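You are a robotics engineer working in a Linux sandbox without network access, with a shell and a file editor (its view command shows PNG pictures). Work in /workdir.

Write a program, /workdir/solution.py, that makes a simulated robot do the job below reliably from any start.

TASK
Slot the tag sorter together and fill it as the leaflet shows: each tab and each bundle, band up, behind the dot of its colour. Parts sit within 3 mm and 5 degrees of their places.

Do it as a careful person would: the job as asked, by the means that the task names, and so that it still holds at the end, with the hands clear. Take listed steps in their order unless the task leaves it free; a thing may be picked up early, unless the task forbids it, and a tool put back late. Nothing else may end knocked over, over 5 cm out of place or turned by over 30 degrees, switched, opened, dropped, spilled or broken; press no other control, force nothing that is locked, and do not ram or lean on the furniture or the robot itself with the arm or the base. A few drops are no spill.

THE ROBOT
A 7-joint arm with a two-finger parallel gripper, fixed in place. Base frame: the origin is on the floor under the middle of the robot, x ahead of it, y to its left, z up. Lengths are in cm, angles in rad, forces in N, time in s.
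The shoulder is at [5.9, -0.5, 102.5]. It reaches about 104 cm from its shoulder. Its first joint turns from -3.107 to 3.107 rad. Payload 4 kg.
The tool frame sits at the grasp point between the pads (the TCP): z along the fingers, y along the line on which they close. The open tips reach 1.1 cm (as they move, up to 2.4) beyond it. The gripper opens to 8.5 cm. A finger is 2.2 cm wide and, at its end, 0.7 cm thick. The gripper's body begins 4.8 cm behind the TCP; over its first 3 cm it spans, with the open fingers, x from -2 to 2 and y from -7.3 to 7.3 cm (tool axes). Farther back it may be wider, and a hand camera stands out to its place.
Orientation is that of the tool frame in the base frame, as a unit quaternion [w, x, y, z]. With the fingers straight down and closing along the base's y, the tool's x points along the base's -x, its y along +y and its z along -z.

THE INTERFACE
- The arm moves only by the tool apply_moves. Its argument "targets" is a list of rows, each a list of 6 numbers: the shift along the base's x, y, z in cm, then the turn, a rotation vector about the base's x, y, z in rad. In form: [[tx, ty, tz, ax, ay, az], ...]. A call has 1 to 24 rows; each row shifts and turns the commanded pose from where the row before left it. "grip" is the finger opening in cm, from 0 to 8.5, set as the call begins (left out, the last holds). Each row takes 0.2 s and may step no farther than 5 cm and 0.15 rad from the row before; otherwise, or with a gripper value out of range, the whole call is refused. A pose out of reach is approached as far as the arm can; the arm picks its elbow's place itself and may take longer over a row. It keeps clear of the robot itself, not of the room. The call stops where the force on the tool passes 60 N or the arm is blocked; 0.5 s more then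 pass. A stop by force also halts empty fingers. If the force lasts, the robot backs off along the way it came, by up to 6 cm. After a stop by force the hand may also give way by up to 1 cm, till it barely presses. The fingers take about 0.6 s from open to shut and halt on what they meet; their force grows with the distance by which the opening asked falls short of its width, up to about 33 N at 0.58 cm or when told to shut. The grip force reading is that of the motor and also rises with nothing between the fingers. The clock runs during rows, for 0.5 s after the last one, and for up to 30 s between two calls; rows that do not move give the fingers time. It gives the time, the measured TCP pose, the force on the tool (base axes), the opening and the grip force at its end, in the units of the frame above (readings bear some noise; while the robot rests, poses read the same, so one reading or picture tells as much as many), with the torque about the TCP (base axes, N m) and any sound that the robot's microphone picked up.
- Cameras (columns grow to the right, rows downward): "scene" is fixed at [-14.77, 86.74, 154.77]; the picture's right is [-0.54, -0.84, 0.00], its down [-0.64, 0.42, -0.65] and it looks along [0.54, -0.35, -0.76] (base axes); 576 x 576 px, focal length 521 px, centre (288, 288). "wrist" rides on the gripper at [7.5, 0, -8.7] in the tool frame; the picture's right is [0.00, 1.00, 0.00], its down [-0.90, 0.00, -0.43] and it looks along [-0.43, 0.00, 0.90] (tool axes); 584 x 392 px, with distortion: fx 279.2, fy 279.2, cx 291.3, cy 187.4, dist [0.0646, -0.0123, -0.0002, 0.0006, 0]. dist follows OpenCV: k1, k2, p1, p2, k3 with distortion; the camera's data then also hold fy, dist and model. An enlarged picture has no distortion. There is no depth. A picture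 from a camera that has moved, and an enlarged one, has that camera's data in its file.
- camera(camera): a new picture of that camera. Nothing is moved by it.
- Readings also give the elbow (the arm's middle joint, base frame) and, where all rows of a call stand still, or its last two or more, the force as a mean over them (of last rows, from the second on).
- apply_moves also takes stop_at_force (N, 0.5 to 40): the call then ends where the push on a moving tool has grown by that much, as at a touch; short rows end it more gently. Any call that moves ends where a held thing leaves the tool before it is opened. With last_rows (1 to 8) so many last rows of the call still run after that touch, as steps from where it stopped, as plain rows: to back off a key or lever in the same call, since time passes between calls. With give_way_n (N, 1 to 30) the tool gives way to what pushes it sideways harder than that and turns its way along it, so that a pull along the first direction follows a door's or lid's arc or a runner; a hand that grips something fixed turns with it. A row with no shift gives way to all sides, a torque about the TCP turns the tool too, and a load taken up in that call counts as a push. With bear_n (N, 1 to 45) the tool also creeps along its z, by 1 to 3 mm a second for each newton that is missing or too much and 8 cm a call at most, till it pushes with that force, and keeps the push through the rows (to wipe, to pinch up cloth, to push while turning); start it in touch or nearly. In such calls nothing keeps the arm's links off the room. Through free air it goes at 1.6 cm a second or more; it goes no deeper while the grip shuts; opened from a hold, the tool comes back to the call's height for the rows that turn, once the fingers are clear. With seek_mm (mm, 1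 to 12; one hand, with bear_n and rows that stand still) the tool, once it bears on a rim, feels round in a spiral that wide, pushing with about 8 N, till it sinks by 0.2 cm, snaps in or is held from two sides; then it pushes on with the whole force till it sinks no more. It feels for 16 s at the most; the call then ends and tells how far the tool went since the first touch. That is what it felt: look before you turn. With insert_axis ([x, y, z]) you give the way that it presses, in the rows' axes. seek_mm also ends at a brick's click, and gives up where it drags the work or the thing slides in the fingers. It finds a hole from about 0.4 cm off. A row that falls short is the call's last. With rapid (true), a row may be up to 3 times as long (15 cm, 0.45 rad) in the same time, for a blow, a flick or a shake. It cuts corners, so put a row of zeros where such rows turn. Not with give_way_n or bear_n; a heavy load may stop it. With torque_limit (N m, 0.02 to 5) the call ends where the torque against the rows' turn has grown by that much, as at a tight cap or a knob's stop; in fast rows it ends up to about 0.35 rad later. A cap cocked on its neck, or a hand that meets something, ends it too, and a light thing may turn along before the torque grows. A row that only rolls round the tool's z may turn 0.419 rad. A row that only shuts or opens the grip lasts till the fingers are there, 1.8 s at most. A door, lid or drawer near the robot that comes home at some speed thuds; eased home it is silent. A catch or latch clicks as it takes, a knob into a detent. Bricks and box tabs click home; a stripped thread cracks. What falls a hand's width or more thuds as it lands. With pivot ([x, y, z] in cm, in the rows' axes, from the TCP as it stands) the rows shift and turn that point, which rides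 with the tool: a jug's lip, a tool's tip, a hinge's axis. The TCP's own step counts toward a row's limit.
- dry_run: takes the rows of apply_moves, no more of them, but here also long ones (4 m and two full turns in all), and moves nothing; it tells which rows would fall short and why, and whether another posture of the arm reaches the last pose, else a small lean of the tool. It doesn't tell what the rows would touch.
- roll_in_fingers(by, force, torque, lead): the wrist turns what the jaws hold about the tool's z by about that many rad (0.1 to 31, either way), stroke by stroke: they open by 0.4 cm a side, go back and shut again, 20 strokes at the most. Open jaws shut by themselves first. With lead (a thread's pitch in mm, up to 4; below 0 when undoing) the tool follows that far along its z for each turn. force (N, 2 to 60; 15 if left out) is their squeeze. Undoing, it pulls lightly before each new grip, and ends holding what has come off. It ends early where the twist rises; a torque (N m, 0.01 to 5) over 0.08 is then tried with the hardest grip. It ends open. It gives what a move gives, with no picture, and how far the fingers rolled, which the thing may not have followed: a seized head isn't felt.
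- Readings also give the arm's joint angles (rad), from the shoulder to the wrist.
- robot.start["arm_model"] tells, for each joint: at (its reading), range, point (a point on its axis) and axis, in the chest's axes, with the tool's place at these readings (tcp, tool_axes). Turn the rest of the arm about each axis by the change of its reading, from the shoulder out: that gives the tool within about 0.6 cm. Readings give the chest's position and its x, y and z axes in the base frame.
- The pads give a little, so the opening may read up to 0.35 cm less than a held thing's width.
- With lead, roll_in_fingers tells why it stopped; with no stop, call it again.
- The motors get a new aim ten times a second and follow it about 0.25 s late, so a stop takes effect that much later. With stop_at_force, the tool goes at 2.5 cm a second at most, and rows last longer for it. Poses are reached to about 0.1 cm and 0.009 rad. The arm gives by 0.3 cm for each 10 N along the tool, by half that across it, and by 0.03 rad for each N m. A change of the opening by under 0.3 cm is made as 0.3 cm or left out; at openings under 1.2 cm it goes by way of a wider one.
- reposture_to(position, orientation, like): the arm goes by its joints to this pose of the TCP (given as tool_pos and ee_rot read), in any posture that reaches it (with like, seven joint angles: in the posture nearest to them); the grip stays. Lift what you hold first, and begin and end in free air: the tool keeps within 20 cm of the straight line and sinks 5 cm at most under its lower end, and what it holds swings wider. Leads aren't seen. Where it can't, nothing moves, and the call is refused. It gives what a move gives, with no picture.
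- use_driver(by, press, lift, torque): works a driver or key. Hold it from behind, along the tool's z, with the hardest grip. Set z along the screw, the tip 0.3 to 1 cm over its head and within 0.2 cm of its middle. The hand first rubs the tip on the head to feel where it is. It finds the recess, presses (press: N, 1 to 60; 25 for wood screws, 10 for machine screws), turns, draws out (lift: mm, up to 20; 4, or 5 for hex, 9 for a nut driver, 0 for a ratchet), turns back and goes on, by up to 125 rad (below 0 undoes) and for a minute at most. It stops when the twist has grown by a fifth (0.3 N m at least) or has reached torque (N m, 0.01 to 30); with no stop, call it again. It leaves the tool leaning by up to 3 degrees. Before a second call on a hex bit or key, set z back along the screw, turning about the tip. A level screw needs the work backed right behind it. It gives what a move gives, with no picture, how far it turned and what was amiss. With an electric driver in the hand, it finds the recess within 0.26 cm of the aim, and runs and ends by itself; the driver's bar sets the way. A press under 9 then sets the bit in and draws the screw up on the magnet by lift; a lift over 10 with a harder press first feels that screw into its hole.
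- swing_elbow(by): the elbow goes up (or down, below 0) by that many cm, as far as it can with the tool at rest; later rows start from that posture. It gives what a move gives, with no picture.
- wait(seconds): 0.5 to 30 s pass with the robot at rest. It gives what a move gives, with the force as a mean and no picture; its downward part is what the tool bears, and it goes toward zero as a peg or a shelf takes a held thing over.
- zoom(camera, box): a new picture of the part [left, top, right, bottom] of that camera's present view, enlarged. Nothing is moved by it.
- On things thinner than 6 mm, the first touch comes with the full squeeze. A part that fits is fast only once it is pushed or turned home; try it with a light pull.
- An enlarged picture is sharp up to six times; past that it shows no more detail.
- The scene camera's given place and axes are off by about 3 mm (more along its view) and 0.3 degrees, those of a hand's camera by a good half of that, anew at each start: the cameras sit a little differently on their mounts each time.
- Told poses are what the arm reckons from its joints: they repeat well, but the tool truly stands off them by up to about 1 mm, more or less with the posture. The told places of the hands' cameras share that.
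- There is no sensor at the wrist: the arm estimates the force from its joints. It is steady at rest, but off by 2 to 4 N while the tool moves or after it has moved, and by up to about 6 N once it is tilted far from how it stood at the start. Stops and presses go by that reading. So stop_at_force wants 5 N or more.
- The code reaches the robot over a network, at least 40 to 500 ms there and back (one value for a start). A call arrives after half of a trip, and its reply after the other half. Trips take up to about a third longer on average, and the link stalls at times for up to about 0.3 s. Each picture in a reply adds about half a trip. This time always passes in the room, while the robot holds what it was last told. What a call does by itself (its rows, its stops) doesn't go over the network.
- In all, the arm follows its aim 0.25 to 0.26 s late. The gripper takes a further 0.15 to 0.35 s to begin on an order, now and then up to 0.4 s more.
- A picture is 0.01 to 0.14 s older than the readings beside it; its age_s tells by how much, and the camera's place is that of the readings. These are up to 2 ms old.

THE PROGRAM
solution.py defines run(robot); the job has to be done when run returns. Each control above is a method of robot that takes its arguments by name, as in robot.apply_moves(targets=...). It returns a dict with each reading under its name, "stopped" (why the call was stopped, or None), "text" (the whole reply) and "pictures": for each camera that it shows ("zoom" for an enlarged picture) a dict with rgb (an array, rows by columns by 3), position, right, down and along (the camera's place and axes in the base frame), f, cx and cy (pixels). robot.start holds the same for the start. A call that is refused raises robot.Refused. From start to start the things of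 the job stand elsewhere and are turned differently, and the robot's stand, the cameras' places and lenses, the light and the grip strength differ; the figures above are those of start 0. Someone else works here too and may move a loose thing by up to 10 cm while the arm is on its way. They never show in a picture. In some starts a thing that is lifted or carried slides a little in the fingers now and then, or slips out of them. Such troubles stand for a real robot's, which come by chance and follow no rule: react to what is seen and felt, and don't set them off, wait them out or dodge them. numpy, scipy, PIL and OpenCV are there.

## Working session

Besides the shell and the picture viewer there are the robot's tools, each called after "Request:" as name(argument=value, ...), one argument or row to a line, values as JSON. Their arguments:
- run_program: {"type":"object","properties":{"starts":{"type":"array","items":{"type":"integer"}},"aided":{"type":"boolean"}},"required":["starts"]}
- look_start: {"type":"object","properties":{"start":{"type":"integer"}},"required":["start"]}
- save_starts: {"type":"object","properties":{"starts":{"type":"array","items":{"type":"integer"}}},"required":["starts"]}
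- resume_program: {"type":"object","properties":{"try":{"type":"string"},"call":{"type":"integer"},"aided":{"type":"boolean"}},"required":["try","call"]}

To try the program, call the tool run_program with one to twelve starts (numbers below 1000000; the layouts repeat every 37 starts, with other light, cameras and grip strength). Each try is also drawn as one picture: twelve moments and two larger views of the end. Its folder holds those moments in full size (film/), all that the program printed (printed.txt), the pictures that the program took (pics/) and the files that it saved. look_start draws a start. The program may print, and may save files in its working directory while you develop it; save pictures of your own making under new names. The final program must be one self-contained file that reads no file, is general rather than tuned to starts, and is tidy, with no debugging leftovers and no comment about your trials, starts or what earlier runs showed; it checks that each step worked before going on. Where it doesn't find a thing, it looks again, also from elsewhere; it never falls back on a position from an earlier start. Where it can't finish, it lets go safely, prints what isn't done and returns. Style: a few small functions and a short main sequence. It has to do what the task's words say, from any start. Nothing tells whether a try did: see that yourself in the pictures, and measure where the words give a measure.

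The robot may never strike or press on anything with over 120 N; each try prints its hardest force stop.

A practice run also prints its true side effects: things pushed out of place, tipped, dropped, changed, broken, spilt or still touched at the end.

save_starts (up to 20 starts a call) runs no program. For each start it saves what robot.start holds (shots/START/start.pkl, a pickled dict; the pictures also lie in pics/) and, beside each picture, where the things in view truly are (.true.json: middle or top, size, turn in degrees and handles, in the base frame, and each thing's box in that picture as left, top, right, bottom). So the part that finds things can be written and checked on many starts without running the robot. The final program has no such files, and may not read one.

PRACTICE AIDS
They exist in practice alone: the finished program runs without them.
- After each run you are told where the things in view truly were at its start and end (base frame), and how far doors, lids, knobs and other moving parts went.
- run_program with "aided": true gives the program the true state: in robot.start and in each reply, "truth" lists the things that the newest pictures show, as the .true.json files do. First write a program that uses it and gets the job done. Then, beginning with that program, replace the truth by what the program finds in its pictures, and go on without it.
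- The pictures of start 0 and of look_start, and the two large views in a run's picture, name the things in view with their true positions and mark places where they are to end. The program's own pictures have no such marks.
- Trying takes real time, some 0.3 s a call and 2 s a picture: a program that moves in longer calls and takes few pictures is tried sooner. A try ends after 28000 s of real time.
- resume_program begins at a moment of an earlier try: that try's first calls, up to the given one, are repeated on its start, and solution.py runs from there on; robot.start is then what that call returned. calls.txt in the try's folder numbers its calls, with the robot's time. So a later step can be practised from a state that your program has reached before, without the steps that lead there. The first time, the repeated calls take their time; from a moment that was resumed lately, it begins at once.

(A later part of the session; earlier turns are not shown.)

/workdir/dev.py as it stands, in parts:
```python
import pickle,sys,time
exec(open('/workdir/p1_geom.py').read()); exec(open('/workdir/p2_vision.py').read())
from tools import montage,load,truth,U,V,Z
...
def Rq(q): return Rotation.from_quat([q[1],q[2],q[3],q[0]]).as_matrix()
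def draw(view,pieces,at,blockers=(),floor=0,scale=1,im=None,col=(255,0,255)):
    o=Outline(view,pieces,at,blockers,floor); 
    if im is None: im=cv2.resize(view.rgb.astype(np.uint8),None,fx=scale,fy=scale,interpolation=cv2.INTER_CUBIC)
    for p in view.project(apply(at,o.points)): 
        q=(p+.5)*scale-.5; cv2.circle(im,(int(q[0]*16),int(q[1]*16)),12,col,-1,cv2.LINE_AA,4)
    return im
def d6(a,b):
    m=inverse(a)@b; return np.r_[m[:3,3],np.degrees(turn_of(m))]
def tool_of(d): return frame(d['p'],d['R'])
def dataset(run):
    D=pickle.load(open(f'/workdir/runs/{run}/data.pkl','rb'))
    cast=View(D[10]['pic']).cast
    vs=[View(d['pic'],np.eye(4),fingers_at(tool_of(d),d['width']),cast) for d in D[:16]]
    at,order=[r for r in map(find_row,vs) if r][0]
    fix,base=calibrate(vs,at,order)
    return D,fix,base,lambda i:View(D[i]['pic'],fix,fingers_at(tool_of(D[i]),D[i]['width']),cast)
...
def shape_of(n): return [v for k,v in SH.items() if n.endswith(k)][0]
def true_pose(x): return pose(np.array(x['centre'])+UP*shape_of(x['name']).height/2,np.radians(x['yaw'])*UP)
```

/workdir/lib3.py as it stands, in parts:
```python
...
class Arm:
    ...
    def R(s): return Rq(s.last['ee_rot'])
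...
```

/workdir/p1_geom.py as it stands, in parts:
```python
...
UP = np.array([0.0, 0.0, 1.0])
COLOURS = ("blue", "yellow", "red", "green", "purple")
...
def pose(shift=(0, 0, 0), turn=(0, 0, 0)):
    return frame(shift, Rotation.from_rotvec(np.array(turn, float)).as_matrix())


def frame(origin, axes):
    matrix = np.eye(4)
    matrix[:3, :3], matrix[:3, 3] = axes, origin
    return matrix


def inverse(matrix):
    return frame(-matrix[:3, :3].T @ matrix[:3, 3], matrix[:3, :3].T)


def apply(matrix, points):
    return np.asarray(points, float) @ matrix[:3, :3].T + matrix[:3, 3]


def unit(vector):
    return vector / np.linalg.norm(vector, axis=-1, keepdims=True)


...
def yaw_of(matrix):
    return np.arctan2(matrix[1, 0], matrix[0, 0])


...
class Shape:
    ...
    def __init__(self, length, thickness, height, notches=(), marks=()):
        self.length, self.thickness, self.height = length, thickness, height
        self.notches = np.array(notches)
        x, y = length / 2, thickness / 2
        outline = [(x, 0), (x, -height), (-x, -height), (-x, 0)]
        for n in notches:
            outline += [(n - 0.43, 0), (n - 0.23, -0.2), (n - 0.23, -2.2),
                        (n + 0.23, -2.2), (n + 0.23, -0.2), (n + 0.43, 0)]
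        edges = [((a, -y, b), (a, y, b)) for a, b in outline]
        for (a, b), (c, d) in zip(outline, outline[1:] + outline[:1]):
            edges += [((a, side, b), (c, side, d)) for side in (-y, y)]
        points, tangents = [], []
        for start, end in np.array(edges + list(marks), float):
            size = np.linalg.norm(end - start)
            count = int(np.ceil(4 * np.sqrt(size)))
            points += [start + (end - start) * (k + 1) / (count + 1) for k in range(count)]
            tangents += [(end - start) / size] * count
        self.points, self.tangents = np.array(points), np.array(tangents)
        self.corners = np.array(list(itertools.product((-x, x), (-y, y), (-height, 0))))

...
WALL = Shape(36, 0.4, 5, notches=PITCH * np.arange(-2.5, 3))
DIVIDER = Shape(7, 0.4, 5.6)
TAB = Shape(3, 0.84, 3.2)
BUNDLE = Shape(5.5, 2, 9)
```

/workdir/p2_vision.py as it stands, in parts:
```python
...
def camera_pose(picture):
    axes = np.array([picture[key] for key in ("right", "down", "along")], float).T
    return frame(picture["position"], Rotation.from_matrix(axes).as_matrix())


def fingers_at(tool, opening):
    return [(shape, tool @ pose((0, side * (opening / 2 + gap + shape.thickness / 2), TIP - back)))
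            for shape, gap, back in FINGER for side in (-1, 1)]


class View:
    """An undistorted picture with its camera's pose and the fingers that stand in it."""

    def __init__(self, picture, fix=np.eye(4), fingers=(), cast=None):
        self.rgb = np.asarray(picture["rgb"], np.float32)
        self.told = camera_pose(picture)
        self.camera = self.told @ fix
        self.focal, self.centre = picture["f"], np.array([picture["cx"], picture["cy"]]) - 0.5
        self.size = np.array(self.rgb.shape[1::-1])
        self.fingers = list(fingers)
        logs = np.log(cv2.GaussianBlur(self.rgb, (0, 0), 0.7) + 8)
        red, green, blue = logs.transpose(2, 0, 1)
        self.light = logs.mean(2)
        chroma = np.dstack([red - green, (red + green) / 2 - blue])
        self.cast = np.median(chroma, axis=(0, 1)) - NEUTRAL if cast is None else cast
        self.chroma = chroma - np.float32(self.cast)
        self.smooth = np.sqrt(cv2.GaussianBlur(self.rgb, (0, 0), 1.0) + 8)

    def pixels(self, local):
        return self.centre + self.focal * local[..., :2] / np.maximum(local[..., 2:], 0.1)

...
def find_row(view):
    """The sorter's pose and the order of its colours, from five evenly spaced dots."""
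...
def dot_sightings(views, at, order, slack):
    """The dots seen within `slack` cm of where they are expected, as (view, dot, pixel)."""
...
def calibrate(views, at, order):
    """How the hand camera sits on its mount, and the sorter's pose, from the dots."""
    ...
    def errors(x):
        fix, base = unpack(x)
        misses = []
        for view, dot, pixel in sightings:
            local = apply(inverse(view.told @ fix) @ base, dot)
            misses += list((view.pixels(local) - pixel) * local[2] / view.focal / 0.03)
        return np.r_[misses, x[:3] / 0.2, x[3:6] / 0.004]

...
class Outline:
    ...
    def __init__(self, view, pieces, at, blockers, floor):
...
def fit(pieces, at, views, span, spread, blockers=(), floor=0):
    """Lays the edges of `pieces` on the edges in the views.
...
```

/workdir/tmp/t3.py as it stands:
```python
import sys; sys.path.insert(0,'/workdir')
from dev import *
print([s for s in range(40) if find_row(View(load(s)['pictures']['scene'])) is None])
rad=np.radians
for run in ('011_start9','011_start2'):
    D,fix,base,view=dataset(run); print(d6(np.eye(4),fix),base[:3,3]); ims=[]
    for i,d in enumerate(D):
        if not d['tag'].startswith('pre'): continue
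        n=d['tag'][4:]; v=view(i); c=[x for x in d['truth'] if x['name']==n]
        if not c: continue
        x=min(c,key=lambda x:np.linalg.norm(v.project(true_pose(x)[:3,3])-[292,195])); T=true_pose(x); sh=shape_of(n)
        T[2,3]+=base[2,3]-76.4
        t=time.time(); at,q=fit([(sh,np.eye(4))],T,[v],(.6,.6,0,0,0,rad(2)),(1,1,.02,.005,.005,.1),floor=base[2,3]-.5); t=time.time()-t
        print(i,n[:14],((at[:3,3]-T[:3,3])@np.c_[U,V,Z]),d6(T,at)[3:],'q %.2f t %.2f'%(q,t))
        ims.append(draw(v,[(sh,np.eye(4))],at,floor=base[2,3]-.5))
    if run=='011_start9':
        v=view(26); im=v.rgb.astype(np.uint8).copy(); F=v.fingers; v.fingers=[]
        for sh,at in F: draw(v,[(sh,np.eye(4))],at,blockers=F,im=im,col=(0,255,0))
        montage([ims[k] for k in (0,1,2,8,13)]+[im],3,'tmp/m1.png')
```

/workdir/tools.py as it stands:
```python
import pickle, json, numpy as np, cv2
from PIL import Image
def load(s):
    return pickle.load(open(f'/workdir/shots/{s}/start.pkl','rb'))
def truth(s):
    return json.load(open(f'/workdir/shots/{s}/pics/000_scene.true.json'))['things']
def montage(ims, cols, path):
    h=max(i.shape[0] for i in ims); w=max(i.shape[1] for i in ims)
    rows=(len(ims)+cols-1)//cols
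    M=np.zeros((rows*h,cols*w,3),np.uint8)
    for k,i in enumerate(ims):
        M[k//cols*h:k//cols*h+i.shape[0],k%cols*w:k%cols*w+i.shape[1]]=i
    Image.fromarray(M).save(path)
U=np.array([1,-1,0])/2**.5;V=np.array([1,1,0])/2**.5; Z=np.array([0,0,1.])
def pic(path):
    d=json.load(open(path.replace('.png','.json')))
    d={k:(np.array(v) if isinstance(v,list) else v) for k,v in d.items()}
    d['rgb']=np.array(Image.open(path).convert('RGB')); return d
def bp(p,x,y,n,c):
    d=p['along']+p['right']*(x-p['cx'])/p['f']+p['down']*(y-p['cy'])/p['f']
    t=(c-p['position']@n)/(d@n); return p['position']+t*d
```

View /workdir/tmp/m1.png

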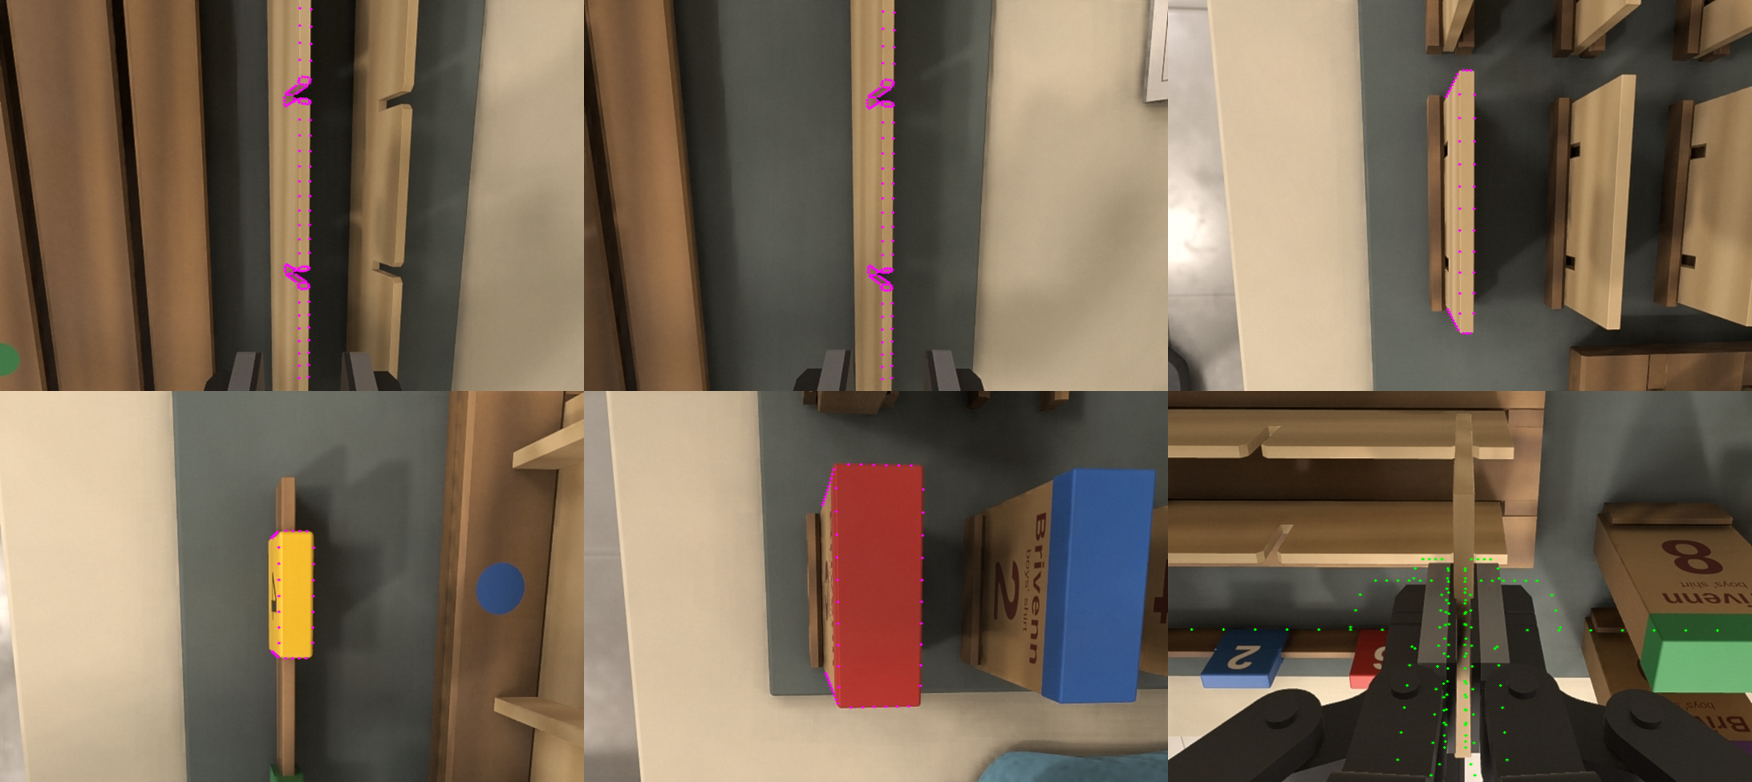

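```bash
cd /workdir && sed -i 's/count = int(np.ceil(4 \* np.sqrt(size)))/count = int(2.5 + size \/ 0.4)/' p1_geom.py && cat > tmp/t5.py <<'E'
import sys; sys.path.insert(0,'/workdir')
from dev import *
rad=np.radians; I=np.eye(4)
DEP={WALL:2.2,DIVIDER:1.8,TAB:1.2,BUNDLE:2}
ims=[]
for run in ('011_start9','011_start2'):
    D,fix,base,view=dataset(run)
    for i,d in enumerate(D):
        if not d['tag'].startswith('hand'): continue
        n=d['tag'][5:]; sh=shape_of(n); R=d['R']; y=R[:,1]; x=unit(np.cross(y,UP)); x*=np.sign(x@R[:,0]); z=np.cross(-y,x)*-1
        z=z*np.sign(z[2]); T=frame(d['p']+2.4*R[:,2]+UP*DEP[sh],np.c_[x,np.cross(z,x),z])
        c=[x for x in d['truth'] if x['name']==n]
        tr=min([inverse(T)@true_pose(x) for x in c],key=lambda m:np.linalg.norm(m[:3,3]))[:3,3] if c else None
        out=[]
        for vs in ([view(i)],[view(i-1)]):
            at,q=fit([(sh,I)],T@pose((0,0,-.5)),vs,(.4,.1,.9,0,rad(2),0),(.3,.1,1,.005,.02,.005))
            out+=[d6(T,at),'%.2f'%q]
            if len(out)==2 and run=='011_start9' and i in (18,22,26,38,50,68): ims.append(draw(vs[0],[(sh,I)],at))
        print(i,n[-7:],tr,*out)
montage(ims,3,'tmp/m1.png')
E
python3 tmp/t5.py
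```

```text
18 ng wall [ 0.01 -0.04 -0.01] [-0.11 -0.16  0.12  0.02 -0.18  0.1 ] 0.97 [-0.11 -0.16  0.11 -0.   -0.2   0.03] 0.99
22 ng wall [-0.03  0.01  0.07] [-0.13 -0.12  0.17  0.1  -0.3   0.02] 0.98 [-0.36 -0.12 -0.13  0.03 -0.37 -0.02] 0.97
26 divider [-0.06  0.   -0.07] [ 0.19 -0.17  0.09 -0.07 -0.23  0.18] 0.93 [ 0.16 -0.18  0.06 -0.02 -0.13  0.07] 0.91
30 divider [-0.11  0.03 -0.07] [ 0.07 -0.15  0.04 -0.04  0.1   0.11] 0.99 [ 0.02 -0.14 -0.03 -0.01  0.22  0.01] 0.96
34 divider [-0.05  0.06 -0.12] [ 0.15 -0.16  0.2  -0.06  0.09  0.09] 0.90 [ 0.04 -0.16 -0.28 -0.04 -0.43 -0.02] 0.94
38 divider [ 0.06 -0.    0.03] [-0.2  -0.14  0.94  0.05  0.13 -0.04] 0.58 [ 0.22 -0.18  0.15  0.02 -0.1   0.08] 0.97
42 divider [ 0.01  0.01 -0.01] [ 0.21 -0.17  0.1   0.01  0.11  0.1 ] 0.99 [ 0.25 -0.16 -0.31  0.01  0.11  0.02] 0.97
46 divider [ 0.03 -0.01 -0.02] [-0.32 -0.15 -0.94  0.01  0.05  0.07] 0.49 [-0.26 -0.07  0.78 -0.    0.12 -0.01] 0.45
50 ize tab [-0.01  0.   -0.04] [-0.3  -0.11 -0.13 -0.   -0.59 -0.  ] 0.64 [-0.   -0.13  0.16  0.04  0.13  0.03] 0.96
54 ize tab [ 0.06  0.06 -0.01] [-0.08  0.05 -0.02 -0.02 -0.08  0.02] 0.42 [-0.05 -0.19 -0.01  0.01 -0.11  0.  ] 0.91
59 ize tab [ 0.01  0.02 -0.  ] [-0.09 -0.11  0.18 -0.11 -0.43 -0.03] 0.78 [-0.05 -0.13  0.22 -0.01 -0.22 -0.01] 0.98
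63 ize tab [-0.02 -0.01 -0.03] [-0.21 -0.1  -0.11 -0.01  0.06 -0.02] 0.47 [-0.06 -0.16  0.06 -0.04  0.04 -0.03] 0.98
68  bundle [ 0.   -0.01  0.09] [-0.06 -0.11  0.17 -0.38  0.46 -0.1 ] 0.89 [-0.07 -0.13  0.19 -0.16  0.49 -0.08] 0.97
72  bundle [0.07 0.05 0.07] [-0.12 -0.12  0.18  0.35  0.05 -0.02] 0.89 [-0.07 -0.09  0.15  0.14  0.17 -0.02] 0.92
76  bundle [-2.63 -0.    1.51] [ 0.42 -0.01  0.05 -0.02 -1.31  0.  ] 0.53 [ 0.42 -0.06  0.06 -0.01 -1.44 -0.02] 0.61
80  bundle [-2.51 -0.01  1.43] [-0.5  -0.1  -0.01 -0.05  0.88 -0.02] 0.55 [-0.45 -0.08  0.24 -0.06  0.93 -0.04] 0.67
18 ng wall [ 0.04 -0.02  0.05] [-0.23  0.11  0.11 -0.21 -0.16 -0.26] 0.94 [-0.37  0.09 -0.26 -0.19 -1.32  0.03] 0.98
22 ng wall [-0.04 -0.03  0.07] [-0.23  0.08  0.2  -0.23 -0.66 -0.08] 1.00 [-0.21  0.08  0.22 -0.26 -0.73 -0.04] 0.99
26 divider [-0.04  0.08  0.02] [-0.15 -0.08  0.11 -0.07 -0.21  0.04] 0.95 [-0.06 -0.08  0.23 -0.03 -0.65  0.  ] 0.95
30 divider [-0.06  0.07 -0.02] [-0.14 -0.07  0.14 -0.07 -0.17  0.02] 0.95 [-0.2  -0.07  0.07 -0.03  0.37  0.03] 0.95
34 divider [0.04 0.08 0.05] [-0.09 -0.07  0.14 -0.15 -0.08  0.01] 0.96 [-0.05 -0.08  0.18 -0.02 -0.24  0.02] 0.96
38 divider [ 0.01  0.08 -0.67] [-0.14 -0.11 -0.61 -0.11 -0.15  0.06] 0.95 [-0.14 -0.11 -0.64 -0.07 -0.19 -0.01] 0.98
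42 divider [-0.09  0.04  0.  ] [-0.17 -0.11  0.07 -0.19 -0.01  0.03] 0.95 [-0.17 -0.11  0.06 -0.09 -0.27  0.03] 0.97
46 divider [-0.08  0.1   0.02] [-0.11 -0.06  0.16  0.02  0.09  0.03] 0.95 [-0.08 -0.07  0.11 -0.06  0.37 -0.  ] 1.00
50 ize tab [0.09 0.01 0.01] [-0.11  0.09  0.13  0.08 -0.21  0.04] 0.69 [-0.12  0.06  0.22 -0.03 -0.12 -0.07] 0.96
54 ize tab [-0.07  0.01 -0.  ] [-0.24  0.07  0.13 -0.   -0.04  0.07] 0.80 [-0.21  0.05  0.17  0.01 -0.27 -0.  ] 0.71
59 ize tab [-0.11  0.06 -0.02] [-0.33  0.07  0.4  -0.01 -0.06 -0.02] 0.69 [-0.41  0.08 -0.05  0.    0.08  0.01] 0.79
63 ize tab [-0.02 -0.06  0.03] [-0.07  0.06  0.23  0.02  0.07  0.01] 0.69 [-0.03  0.04  0.29  0.01  0.11 -0.01] 0.68
68  bundle [ 0.01 -0.05  0.05] [-0.18  0.07  0.1  -0.19  0.3  -0.06] 0.95 [-0.18  0.04  0.1  -0.07  0.62 -0.06] 0.99
72  bundle [ 0.04 -0.01 -0.51] [-0.19  0.07 -0.44  0.05  0.05  0.02] 0.87 [-0.17  0.06 -0.43 -0.08  0.39 -0.  ] 0.97
76  bundle [-0.03 -0.02 -0.06] [-0.21  0.06  0.04 -0.01  0.76 -0.03] 0.83 [-0.21  0.06  0.03 -0.06  0.89 -0.08] 0.98
80  bundle [-2.86  0.01  3.83] [ 0.25 -0.01  0.28  0.02 -0.7  -0.02] 0.70 [ 0.2  -0.02  0.16  0.02 -0.82  0.01] 0.84
```

View /workdir/tmp/m1.png

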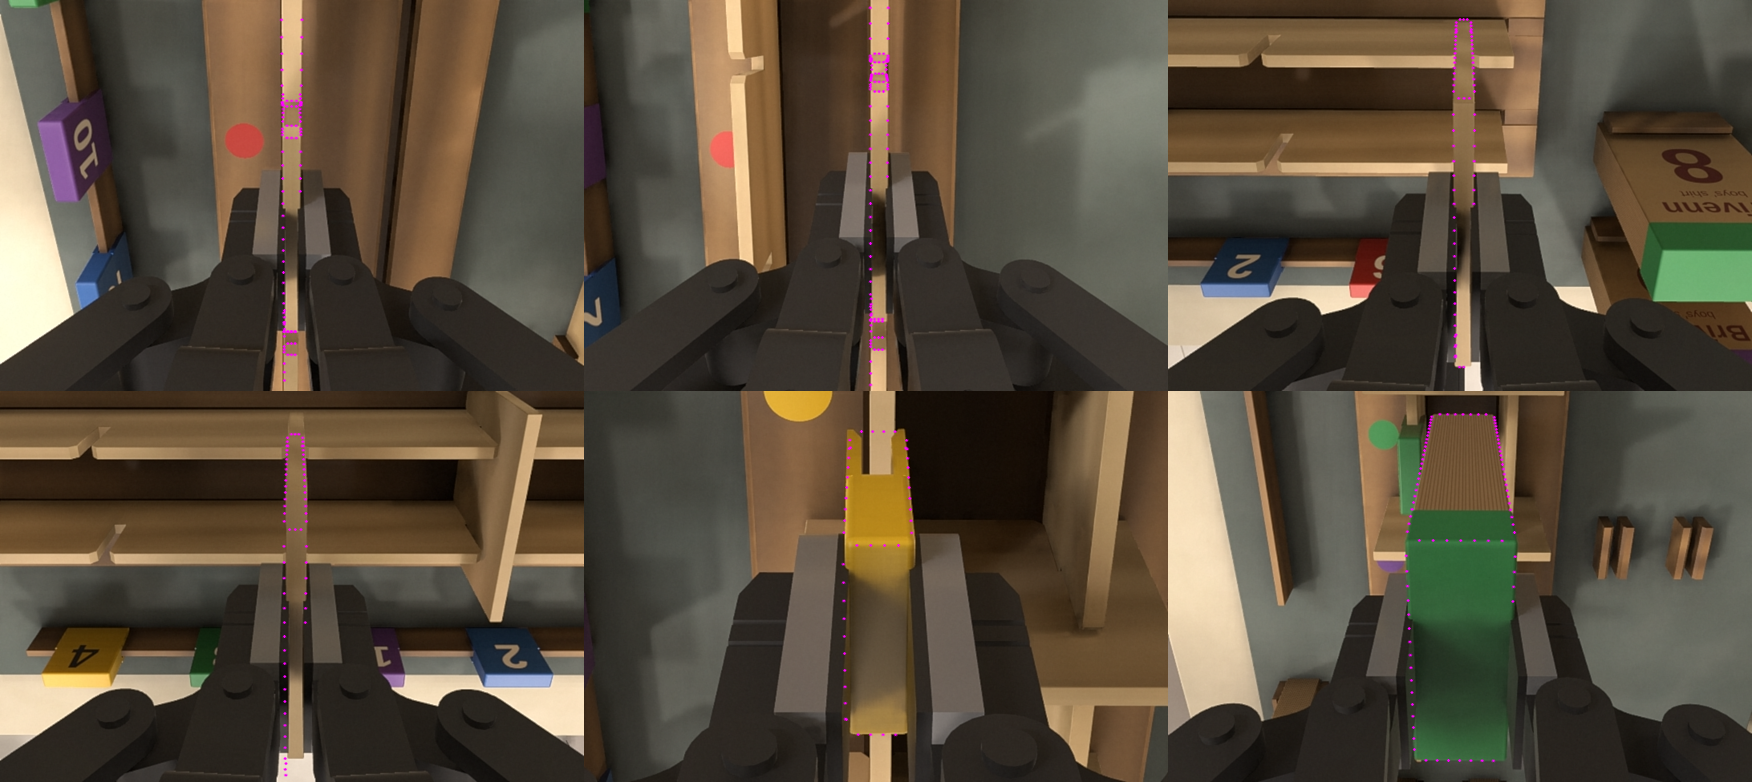

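```bash
cd /workdir && cat > tmp/t6.py <<'E'
import sys; sys.path.insert(0,'/workdir')
from dev import *
np.set_printoptions(precision=3)
for run in ('011_start9','011_start2'):
    D=pickle.load(open(f'runs/{run}/data.pkl','rb'))
    A=[];b=[];M=[]
    for d in D:
        C=camera_pose(d['pic']); A.append(np.c_[d['R'],np.eye(3)]); b.append(C[:3,3]-d['p']); M.append((d['R'],C[:3,:3]))
    x,*_=np.linalg.lstsq(np.vstack(A),np.hstack(b),rcond=None); print('mount',x[:3],'world',x[3:],'res',np.std(np.vstack(A)@x-np.hstack(b)))
    R0=M[0][0].T@M[0][1]
    f=lambda x:np.hstack([Rotation.from_matrix((Rotation.from_rotvec(x[3:]).as_matrix()@R@R0@Rotation.from_rotvec(x[:3]).as_matrix()).T@C).as_rotvec() for R,C in M])
    r=least_squares(f,np.zeros(6)); print('rot mount',np.degrees(r.x[:3]),'world',np.degrees(r.x[3:]),'res',np.degrees(np.std(r.fun)),np.degrees(np.std(f(np.zeros(6))))); print(R0@Rotation.from_rotvec(r.x[:3]).as_matrix())
for s in range(6):
    st=load(s); T=frame(st['tool_pos'],Rq(st['ee_rot'])); m=inverse(T)@camera_pose(st['pictures']['wrist']); print(s,m[:3,3],m[:3,2],m[:3,0])
E
python3 tmp/t6.py
```

```text
mount [ 7.502 -0.008 -8.69 ] world [ 0.175 -0.012  0.198] res 0.0306464928688097
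rot mount [ 0.026 -0.163  0.002] world [-0.05  -0.063 -0.117] res 0.07054062172964759 0.1379668543430975
[[ 0.001 -0.903 -0.43 ]
 [ 1.     0.001  0.   ]
 [ 0.    -0.43   0.903]]
mount [ 7.499 -0.003 -8.68 ] world [ 0.104 -0.119  0.199] res 0.02918675754709352
rot mount [-0.07  -0.013 -0.03 ] world [ 0.06   0.112 -0.075] res 0.08018231418095577 0.10951078460076229
[[ 0.001 -0.903 -0.43 ]
 [ 1.     0.001  0.   ]
 [ 0.    -0.43   0.903]]
0 [ 7.582 -0.15  -8.905] [-0.43   0.001  0.903] [ 0.     1.    -0.001]
1 [ 7.38  -0.105 -8.91 ] [-0.43  -0.     0.903] [-0.  1.  0.]
2 [ 7.4   -0.135 -8.88 ] [-0.428  0.001  0.904] [ 0.     1.    -0.001]
3 [ 7.58   0.135 -8.88 ] [-0.432 -0.002  0.902] [-0.002  1.     0.001]
4 [ 7.65  0.   -8.86] [-0.431  0.001  0.902] [0.002 1.    0.   ]
5 [ 7.434  0.138 -8.9  ] [-0.43  -0.002  0.903] [0.001 1.    0.003]
```

```bash
cd /workdir
python3 - <<'E'
s=open('p2_vision.py').read()
s=s.replace('''def __init__(self, picture, fix=np.eye(4), fingers=(), cast=None):''','''def __init__(self, picture, camera, fingers=(), cast=None):''')
s=s.replace('''        self.told = camera_pose(picture)
        self.camera = self.told @ fix
''','''        self.camera = camera
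''')
s=s.replace('inverse(view.told @ fix)','inverse(view.camera @ fix)')
open('p2_vision.py','w').write(s)
s=open('dev.py').read()
a=s.index('def dataset'); b=s.index('SH={')
s=s[:a]+'''MOUNT=frame((7.5,0,-8.7),Rotation.from_matrix(np.array([[0,1,0],[-.903,0,-.43],[-.43,0,.903]]).T).as_matrix())
def scene(s): p=load(s)['pictures']['scene']; return View(p,camera_pose(p))
def dataset(run,sel=range(16)):
    D=pickle.load(open(f'/workdir/runs/{run}/data.pkl','rb'))
    cast=View(D[10]['pic'],np.eye(4)).cast
    view=lambda i,fix:View(D[i]['pic'],tool_of(D[i])@MOUNT@fix,fingers_at(tool_of(D[i]),D[i]['width']),cast)
    at,order=find_row(view(10,np.eye(4)))
    fix,base=calibrate([view(i,np.eye(4)) for i in sel],at,order)
    return D,fix,base,lambda i:view(i,fix)
'''+s[b:]
open('dev.py','w').write(s)
E
cat > tmp/t7.py <<'E'
import sys; sys.path.insert(0,'/workdir')
from dev import *
rad=np.radians; I=np.eye(4)
for run in ('011_start9','011_start2','010_start9','010_start2'):
  for sel in (range(16),range(8),(1,2,3,9,10),(2,5,9,10,13,14)):
    D,fix,base,view=dataset(run,sel)
    res=[]
    for v,dot,px in dot_sightings([view(i) for i in range(16)],base,list(COLOURS),1):
        l=apply(inverse(v.camera)@base,dot); res.append((v.pixels(l)-px)*l[2]/v.focal)
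    w=np.mean([x['centre'] for x in D[0]['truth'] if x['name']=='long wall'],0)-10*V; w[2]=76.4
    print(d6(I,fix),(base[:3,3]-w)@np.c_[U,V,Z],np.degrees(yaw_of(base)).round(2),'rms',np.std(res,0).round(3)*10)
E
python3 tmp/t7.py; sed -i 's/View(load(s)\[.pictures.\]\[.scene.\])/scene(s)/' tmp/t3.py; python3 tmp/t3.py | awk 'NR<3|| NR%2' | cut -c1-80; python3 tmp/t5.py | cut -c1-130
```

```text
[-0.07 -0.02 -0.03 -0.01  0.09 -0.13] [ 0.07 -0.06 -0.05] -44.98 rms [0.26 0.38]
[-0.08 -0.   -0.02  0.04  0.08 -0.09] [ 0.07 -0.07 -0.04] -45.03 rms [0.27 0.4 ]
[-0.07 -0.03 -0.05 -0.08 -0.03  0.25] [ 0.09 -0.06 -0.04] -45.35 rms [0.47 0.97]
[ 0.02 -0.06 -0.01 -0.03  0.07 -0.06] [ 0.15 -0.04 -0.05] -45.03 rms [0.49 0.53]
[ 0.17 -0.06 -0.07  0.04 -0.26 -0.04] [ 0.06 -0.12  0.02] -45.09 rms [0.38 0.56]
[ 0.12 -0.07 -0.13 -0.   -0.18  0.02] [ 0.06 -0.11  0.03] -45.15 rms [0.51 0.58]
[ 0.12 -0.03  0.03  0.21 -0.29  0.54] [ 0.09 -0.11 -0.09] -45.6 rms [0.4  1.56]
[ 0.25 -0.04 -0.06  0.19 -0.3   0.25] [ 0.18 -0.08 -0.02] -45.4 rms [0.53 1.1 ]
[ 0.   -0.05  0.02 -0.06 -0.08 -0.12] [ 0.1  -0.06 -0.08] -45.06 rms [0.74 0.29]
[-0.06 -0.02  0.    0.01  0.03  0.11] [ 0.09 -0.07 -0.06] -45.23 rms [0.78 0.62]
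[-0.02  0.    0.    0.07 -0.05 -0.2 ] [ 0.07 -0.06 -0.08] -44.92 rms [0.8 0.4]
[ 0.05  0.17  0.07 -0.03 -0.31 -0.12] [ 0.06 -0.28 -0.15] -45.13 rms [1.41 0.94]
[ 0.13 -0.02 -0.05  0.14 -0.2   0.01] [ 0.05 -0.1  -0.  ] -45.06 rms [0.47 0.2 ]
[ 0.12 -0.01 -0.1   0.14 -0.19  0.06] [ 0.05 -0.1   0.  ] -45.2 rms [0.59 0.28]
[ 0.14 -0.05  0.01  0.09 -0.17  0.05] [ 0.05 -0.09 -0.1 ] -45.06 rms [0.59 0.27]
[ 0.08 -0.02 -0.04  0.14 -0.15  0.1 ] [ 0.03 -0.09 -0.02] -45.14 rms [0.56 0.29]
[9, 10, 12]
[-0.07 -0.02 -0.03 -0.01  0.09 -0.13] [41.33 53.34 76.35]
16 long wall [ 0.03 -0.06 -0.  ] [ 0.08 -0.02  0.03] q 0.96 t 0.26
24 divider [ 0.12  0.05 -0.  ] [ 0.1  -0.01 -0.07] q 1.00 t 0.23
32 divider [ 0.06  0.05 -0.  ] [ 0.   -0.    0.03] q 1.00 t 0.23
40 divider [ 0.08  0.01 -0.  ] [ 0.03 -0.01 -0.02] q 1.00 t 0.20
48 yellow size ta [-0.02 -0.12 -0.  ] [-0.01 -0.   -0.06] q 0.90 t 0.19
57 blue size tab [ 0.06  0.01 -0.  ] [0.01 0.   0.55] q 0.95 t 0.19
66 green tag bund [0.01 0.02 0.  ] [ 0.26 -0.    0.19] q 0.94 t 0.21
74 blue tag bundl [ 0.1  -0.04  0.  ] [ 0.04 -0.02  0.12] q 0.91 t 0.19
[ 0.17 -0.06 -0.07  0.04 -0.26 -0.04] [30.69 42.65 76.42]
20 long wall [ 0.07  0.01 -0.01] [ 0.11 -0.   -0.01] q 0.98 t 0.25
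28 divider [ 0.05 -0.04 -0.  ] [0.08 0.   0.09] q 1.00 t 0.23
36 divider [ 0.15  0.02 -0.  ] [ 0.02 -0.   -0.14] q 0.93 t 0.22
44 divider [ 0.09 -0.03 -0.  ] [ 0.1  -0.02 -0.14] q 1.00 t 0.22
52 green size tab [ 0.11  0.02 -0.  ] [ 0.01 -0.    0.18] q 0.79 t 0.17
61 red size tab [ 0.01 -0.04 -0.  ] [-0.01 -0.   -0.89] q 1.00 t 0.16
70 red tag bundle [ 0.08 -0.05  0.  ] [-0.05  0.29 -0.44] q 0.99 t 0.20
78 yellow tag bun [-0.02 -0.04  0.  ] [ 0.03 -0.05 -2.76] q 0.85 t 0.21
18 ng wall [ 0.01 -0.04 -0.01] [ 0.02  0.04 -0.06  0.04 -0.08  0.08] 0.97 [ 0.02  0.04 -0.06  0.   -0.14  0.05] 0.99
22 ng wall [-0.03  0.01  0.07] [-0.01  0.04 -0.    0.08 -0.38  0.04] 0.99 [ 0.    0.04  0.03  0.09 -0.46 -0.  ] 0.97
26 divider [-0.06  0.   -0.07] [-0.01  0.04 -0.03 -0.06 -1.17 -0.09] 1.00 [ 0.06  0.03 -0.05 -0.03 -0.05  0.  ] 0.93
30 divider [-0.11  0.03 -0.07] [-0.05  0.04 -0.14 -0.07 -0.01 -0.05] 1.00 [-0.09  0.04 -0.16 -0.04  0.13 -0.04] 0.97
34 divider [-0.05  0.06 -0.12] [ 0.01  0.05 -0.18 -0.01  0.21 -0.1 ] 0.92 [ 0.01  0.04 -0.48 -0.03  0.45 -0.03] 0.96
38 divider [ 0.06 -0.    0.03] [ 0.11  0.04  0.04 -0.01 -0.05 -0.08] 0.95 [ 0.09  0.04  0.   -0.01 -0.02 -0.04] 0.99
42 divider [ 0.01  0.01 -0.01] [ 0.07  0.03 -0.04 -0.02  0.11 -0.09] 0.98 [ 0.08  0.03 -0.03 -0.02  0.03 -0.05] 0.99
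46 divider [ 0.03 -0.01 -0.02] [ 0.08  0.04 -0.07  0.02 -0.05 -0.08] 0.85 [ 0.07  0.03 -0.09  0.   -0.02 -0.02] 0.98
50 ize tab [-0.01  0.   -0.04] [ 0.08  0.04 -0.06  0.08  0.25  0.04] 0.74 [ 0.13  0.05 -0.02 -0.01  0.03 -0.02] 0.96
54 ize tab [ 0.06  0.06 -0.01] [ 0.09  0.04 -0.14  0.06 -0.34  0.02] 0.78 [ 0.04  0.01 -0.24  0.02 -0.04  0.  ] 0.91
59 ize tab [ 0.01  0.02 -0.  ] [ 0.05  0.03 -0.03 -0.1  -0.49  0.  ] 0.83 [-0.    0.01 -0.08 -0.   -0.03 -0.  ] 0.85
63 ize tab [-0.02 -0.01 -0.03] [ 0.03  0.02 -0.1  -0.07  0.13  0.  ] 0.74 [-0.02 -0.01 -0.15  0.01  0.   -0.  ] 1.00
68  bundle [ 0.   -0.01  0.09] [ 0.08  0.03  0.04 -0.27  0.33 -0.01] 0.90 [ 0.08  0.04  0.04 -0.17  0.31 -0.05] 0.98
72  bundle [0.07 0.05 0.07] [ 0.03  0.05 -0.06  0.29 -0.1  -0.01] 0.87 [ 0.07  0.04 -0.06  0.19  0.02  0.05] 0.98
76  bundle [-2.63 -0.    1.51] [-0.16  0.02 -0.48  0.03  0.32  0.  ] 0.55 [-0.17  0.02 -0.49 -0.01  0.05 -0.  ] 0.69
80  bundle [-2.51 -0.01  1.43] [-0.41  0.04 -0.87  0.02  1.64 -0.  ] 0.56 [-0.31  0.03 -0.59  0.    0.65  0.01] 0.67
18 ng wall [ 0.04 -0.02  0.05] [-0.06  0.02 -0.05 -0.08 -0.01 -0.06] 0.97 [-0.2   0.02 -0.44 -0.14 -1.21 -0.06] 0.97
22 ng wall [-0.04 -0.03  0.07] [-0.09  0.02  0.05 -0.13 -0.42 -0.14] 1.00 [-0.08  0.02  0.05 -0.18 -0.49 -0.09] 0.99
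26 divider [-0.04  0.08  0.02] [-0.01  0.01  0.12 -0.12 -1.21 -0.06] 0.91 [-0.07  0.01 -0.   -0.06 -0.06 -0.02] 0.99
30 divider [-0.06  0.07 -0.02] [-0.01  0.01  0.12 -0.12 -1.24 -0.05] 0.94 [-0.16  0.02 -0.11 -0.06  0.36 -0.02] 0.97
34 divider [0.04 0.08 0.05] [-0.05  0.    0.   -0.13 -0.08 -0.05] 0.96 [-0.06  0.   -0.02 -0.04  0.17 -0.02] 0.99
38 divider [ 0.01  0.08 -0.67] [-0.1   0.   -0.78 -0.09 -0.15  0.02] 0.96 [-0.11  0.01 -0.8  -0.07 -0.17 -0.01] 0.97
42 divider [-0.09  0.04  0.  ] [-0.12  0.01 -0.08 -0.17 -0.01 -0.03] 0.97 [-0.13  0.01 -0.09 -0.1  -0.26 -0.01] 0.97
46 divider [-0.08  0.1   0.02] [-0.06  0.01 -0.01  0.    0.14 -0.01] 0.94 [-0.05  0.01 -0.06 -0.07  0.41 -0.03] 1.00
50 ize tab [0.09 0.01 0.01] [ 0.03  0.02 -0.01  0.11 -0.02  0.01] 0.83 [ 0.08  0.01  0.05 -0.   -0.06 -0.  ] 0.94
54 ize tab [-0.07  0.01 -0.  ] [-0.09  0.    0.01  0.05 -0.03  0.01] 0.88 [-0.1  -0.02 -0.02 -0.   -0.1  -0.  ] 0.97
59 ize tab [-0.11  0.06 -0.02] [-0.18 -0.    0.35 -0.02 -0.6  -0.  ] 0.73 [-0.3   0.01 -0.15 -0.    0.18 -0.01] 0.93
63 ize tab [-0.02 -0.06  0.03] [ 0.19  0.    0.21  0.03 -0.5   0.01] 0.67 [-0.01 -0.02 -0.01  0.01  0.2   0.01] 0.91
68  bundle [ 0.01 -0.05  0.05] [-0.04  0.02 -0.01 -0.15  0.56 -0.07] 0.91 [-0.04 -0.   -0.04 -0.05  0.85 -0.08] 0.99
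72  bundle [ 0.04 -0.01 -0.51] [-0.01 -0.   -0.53  0.05  0.21  0.01] 0.91 [ 0.    0.   -0.55 -0.05  0.53 -0.02] 0.97
76  bundle [-0.03 -0.02 -0.06] [-0.05  0.01 -0.05  0.05  0.96 -0.04] 0.90 [-0.06 -0.   -0.07  0.    1.09 -0.08] 0.99
80  bundle [-2.86  0.01  3.83] [ 0.42 -0.1   0.08  0.01 -0.54  0.  ] 0.70 [ 0.4  -0.06  0.   -0.01 -0.57 -0.04] 0.76
```

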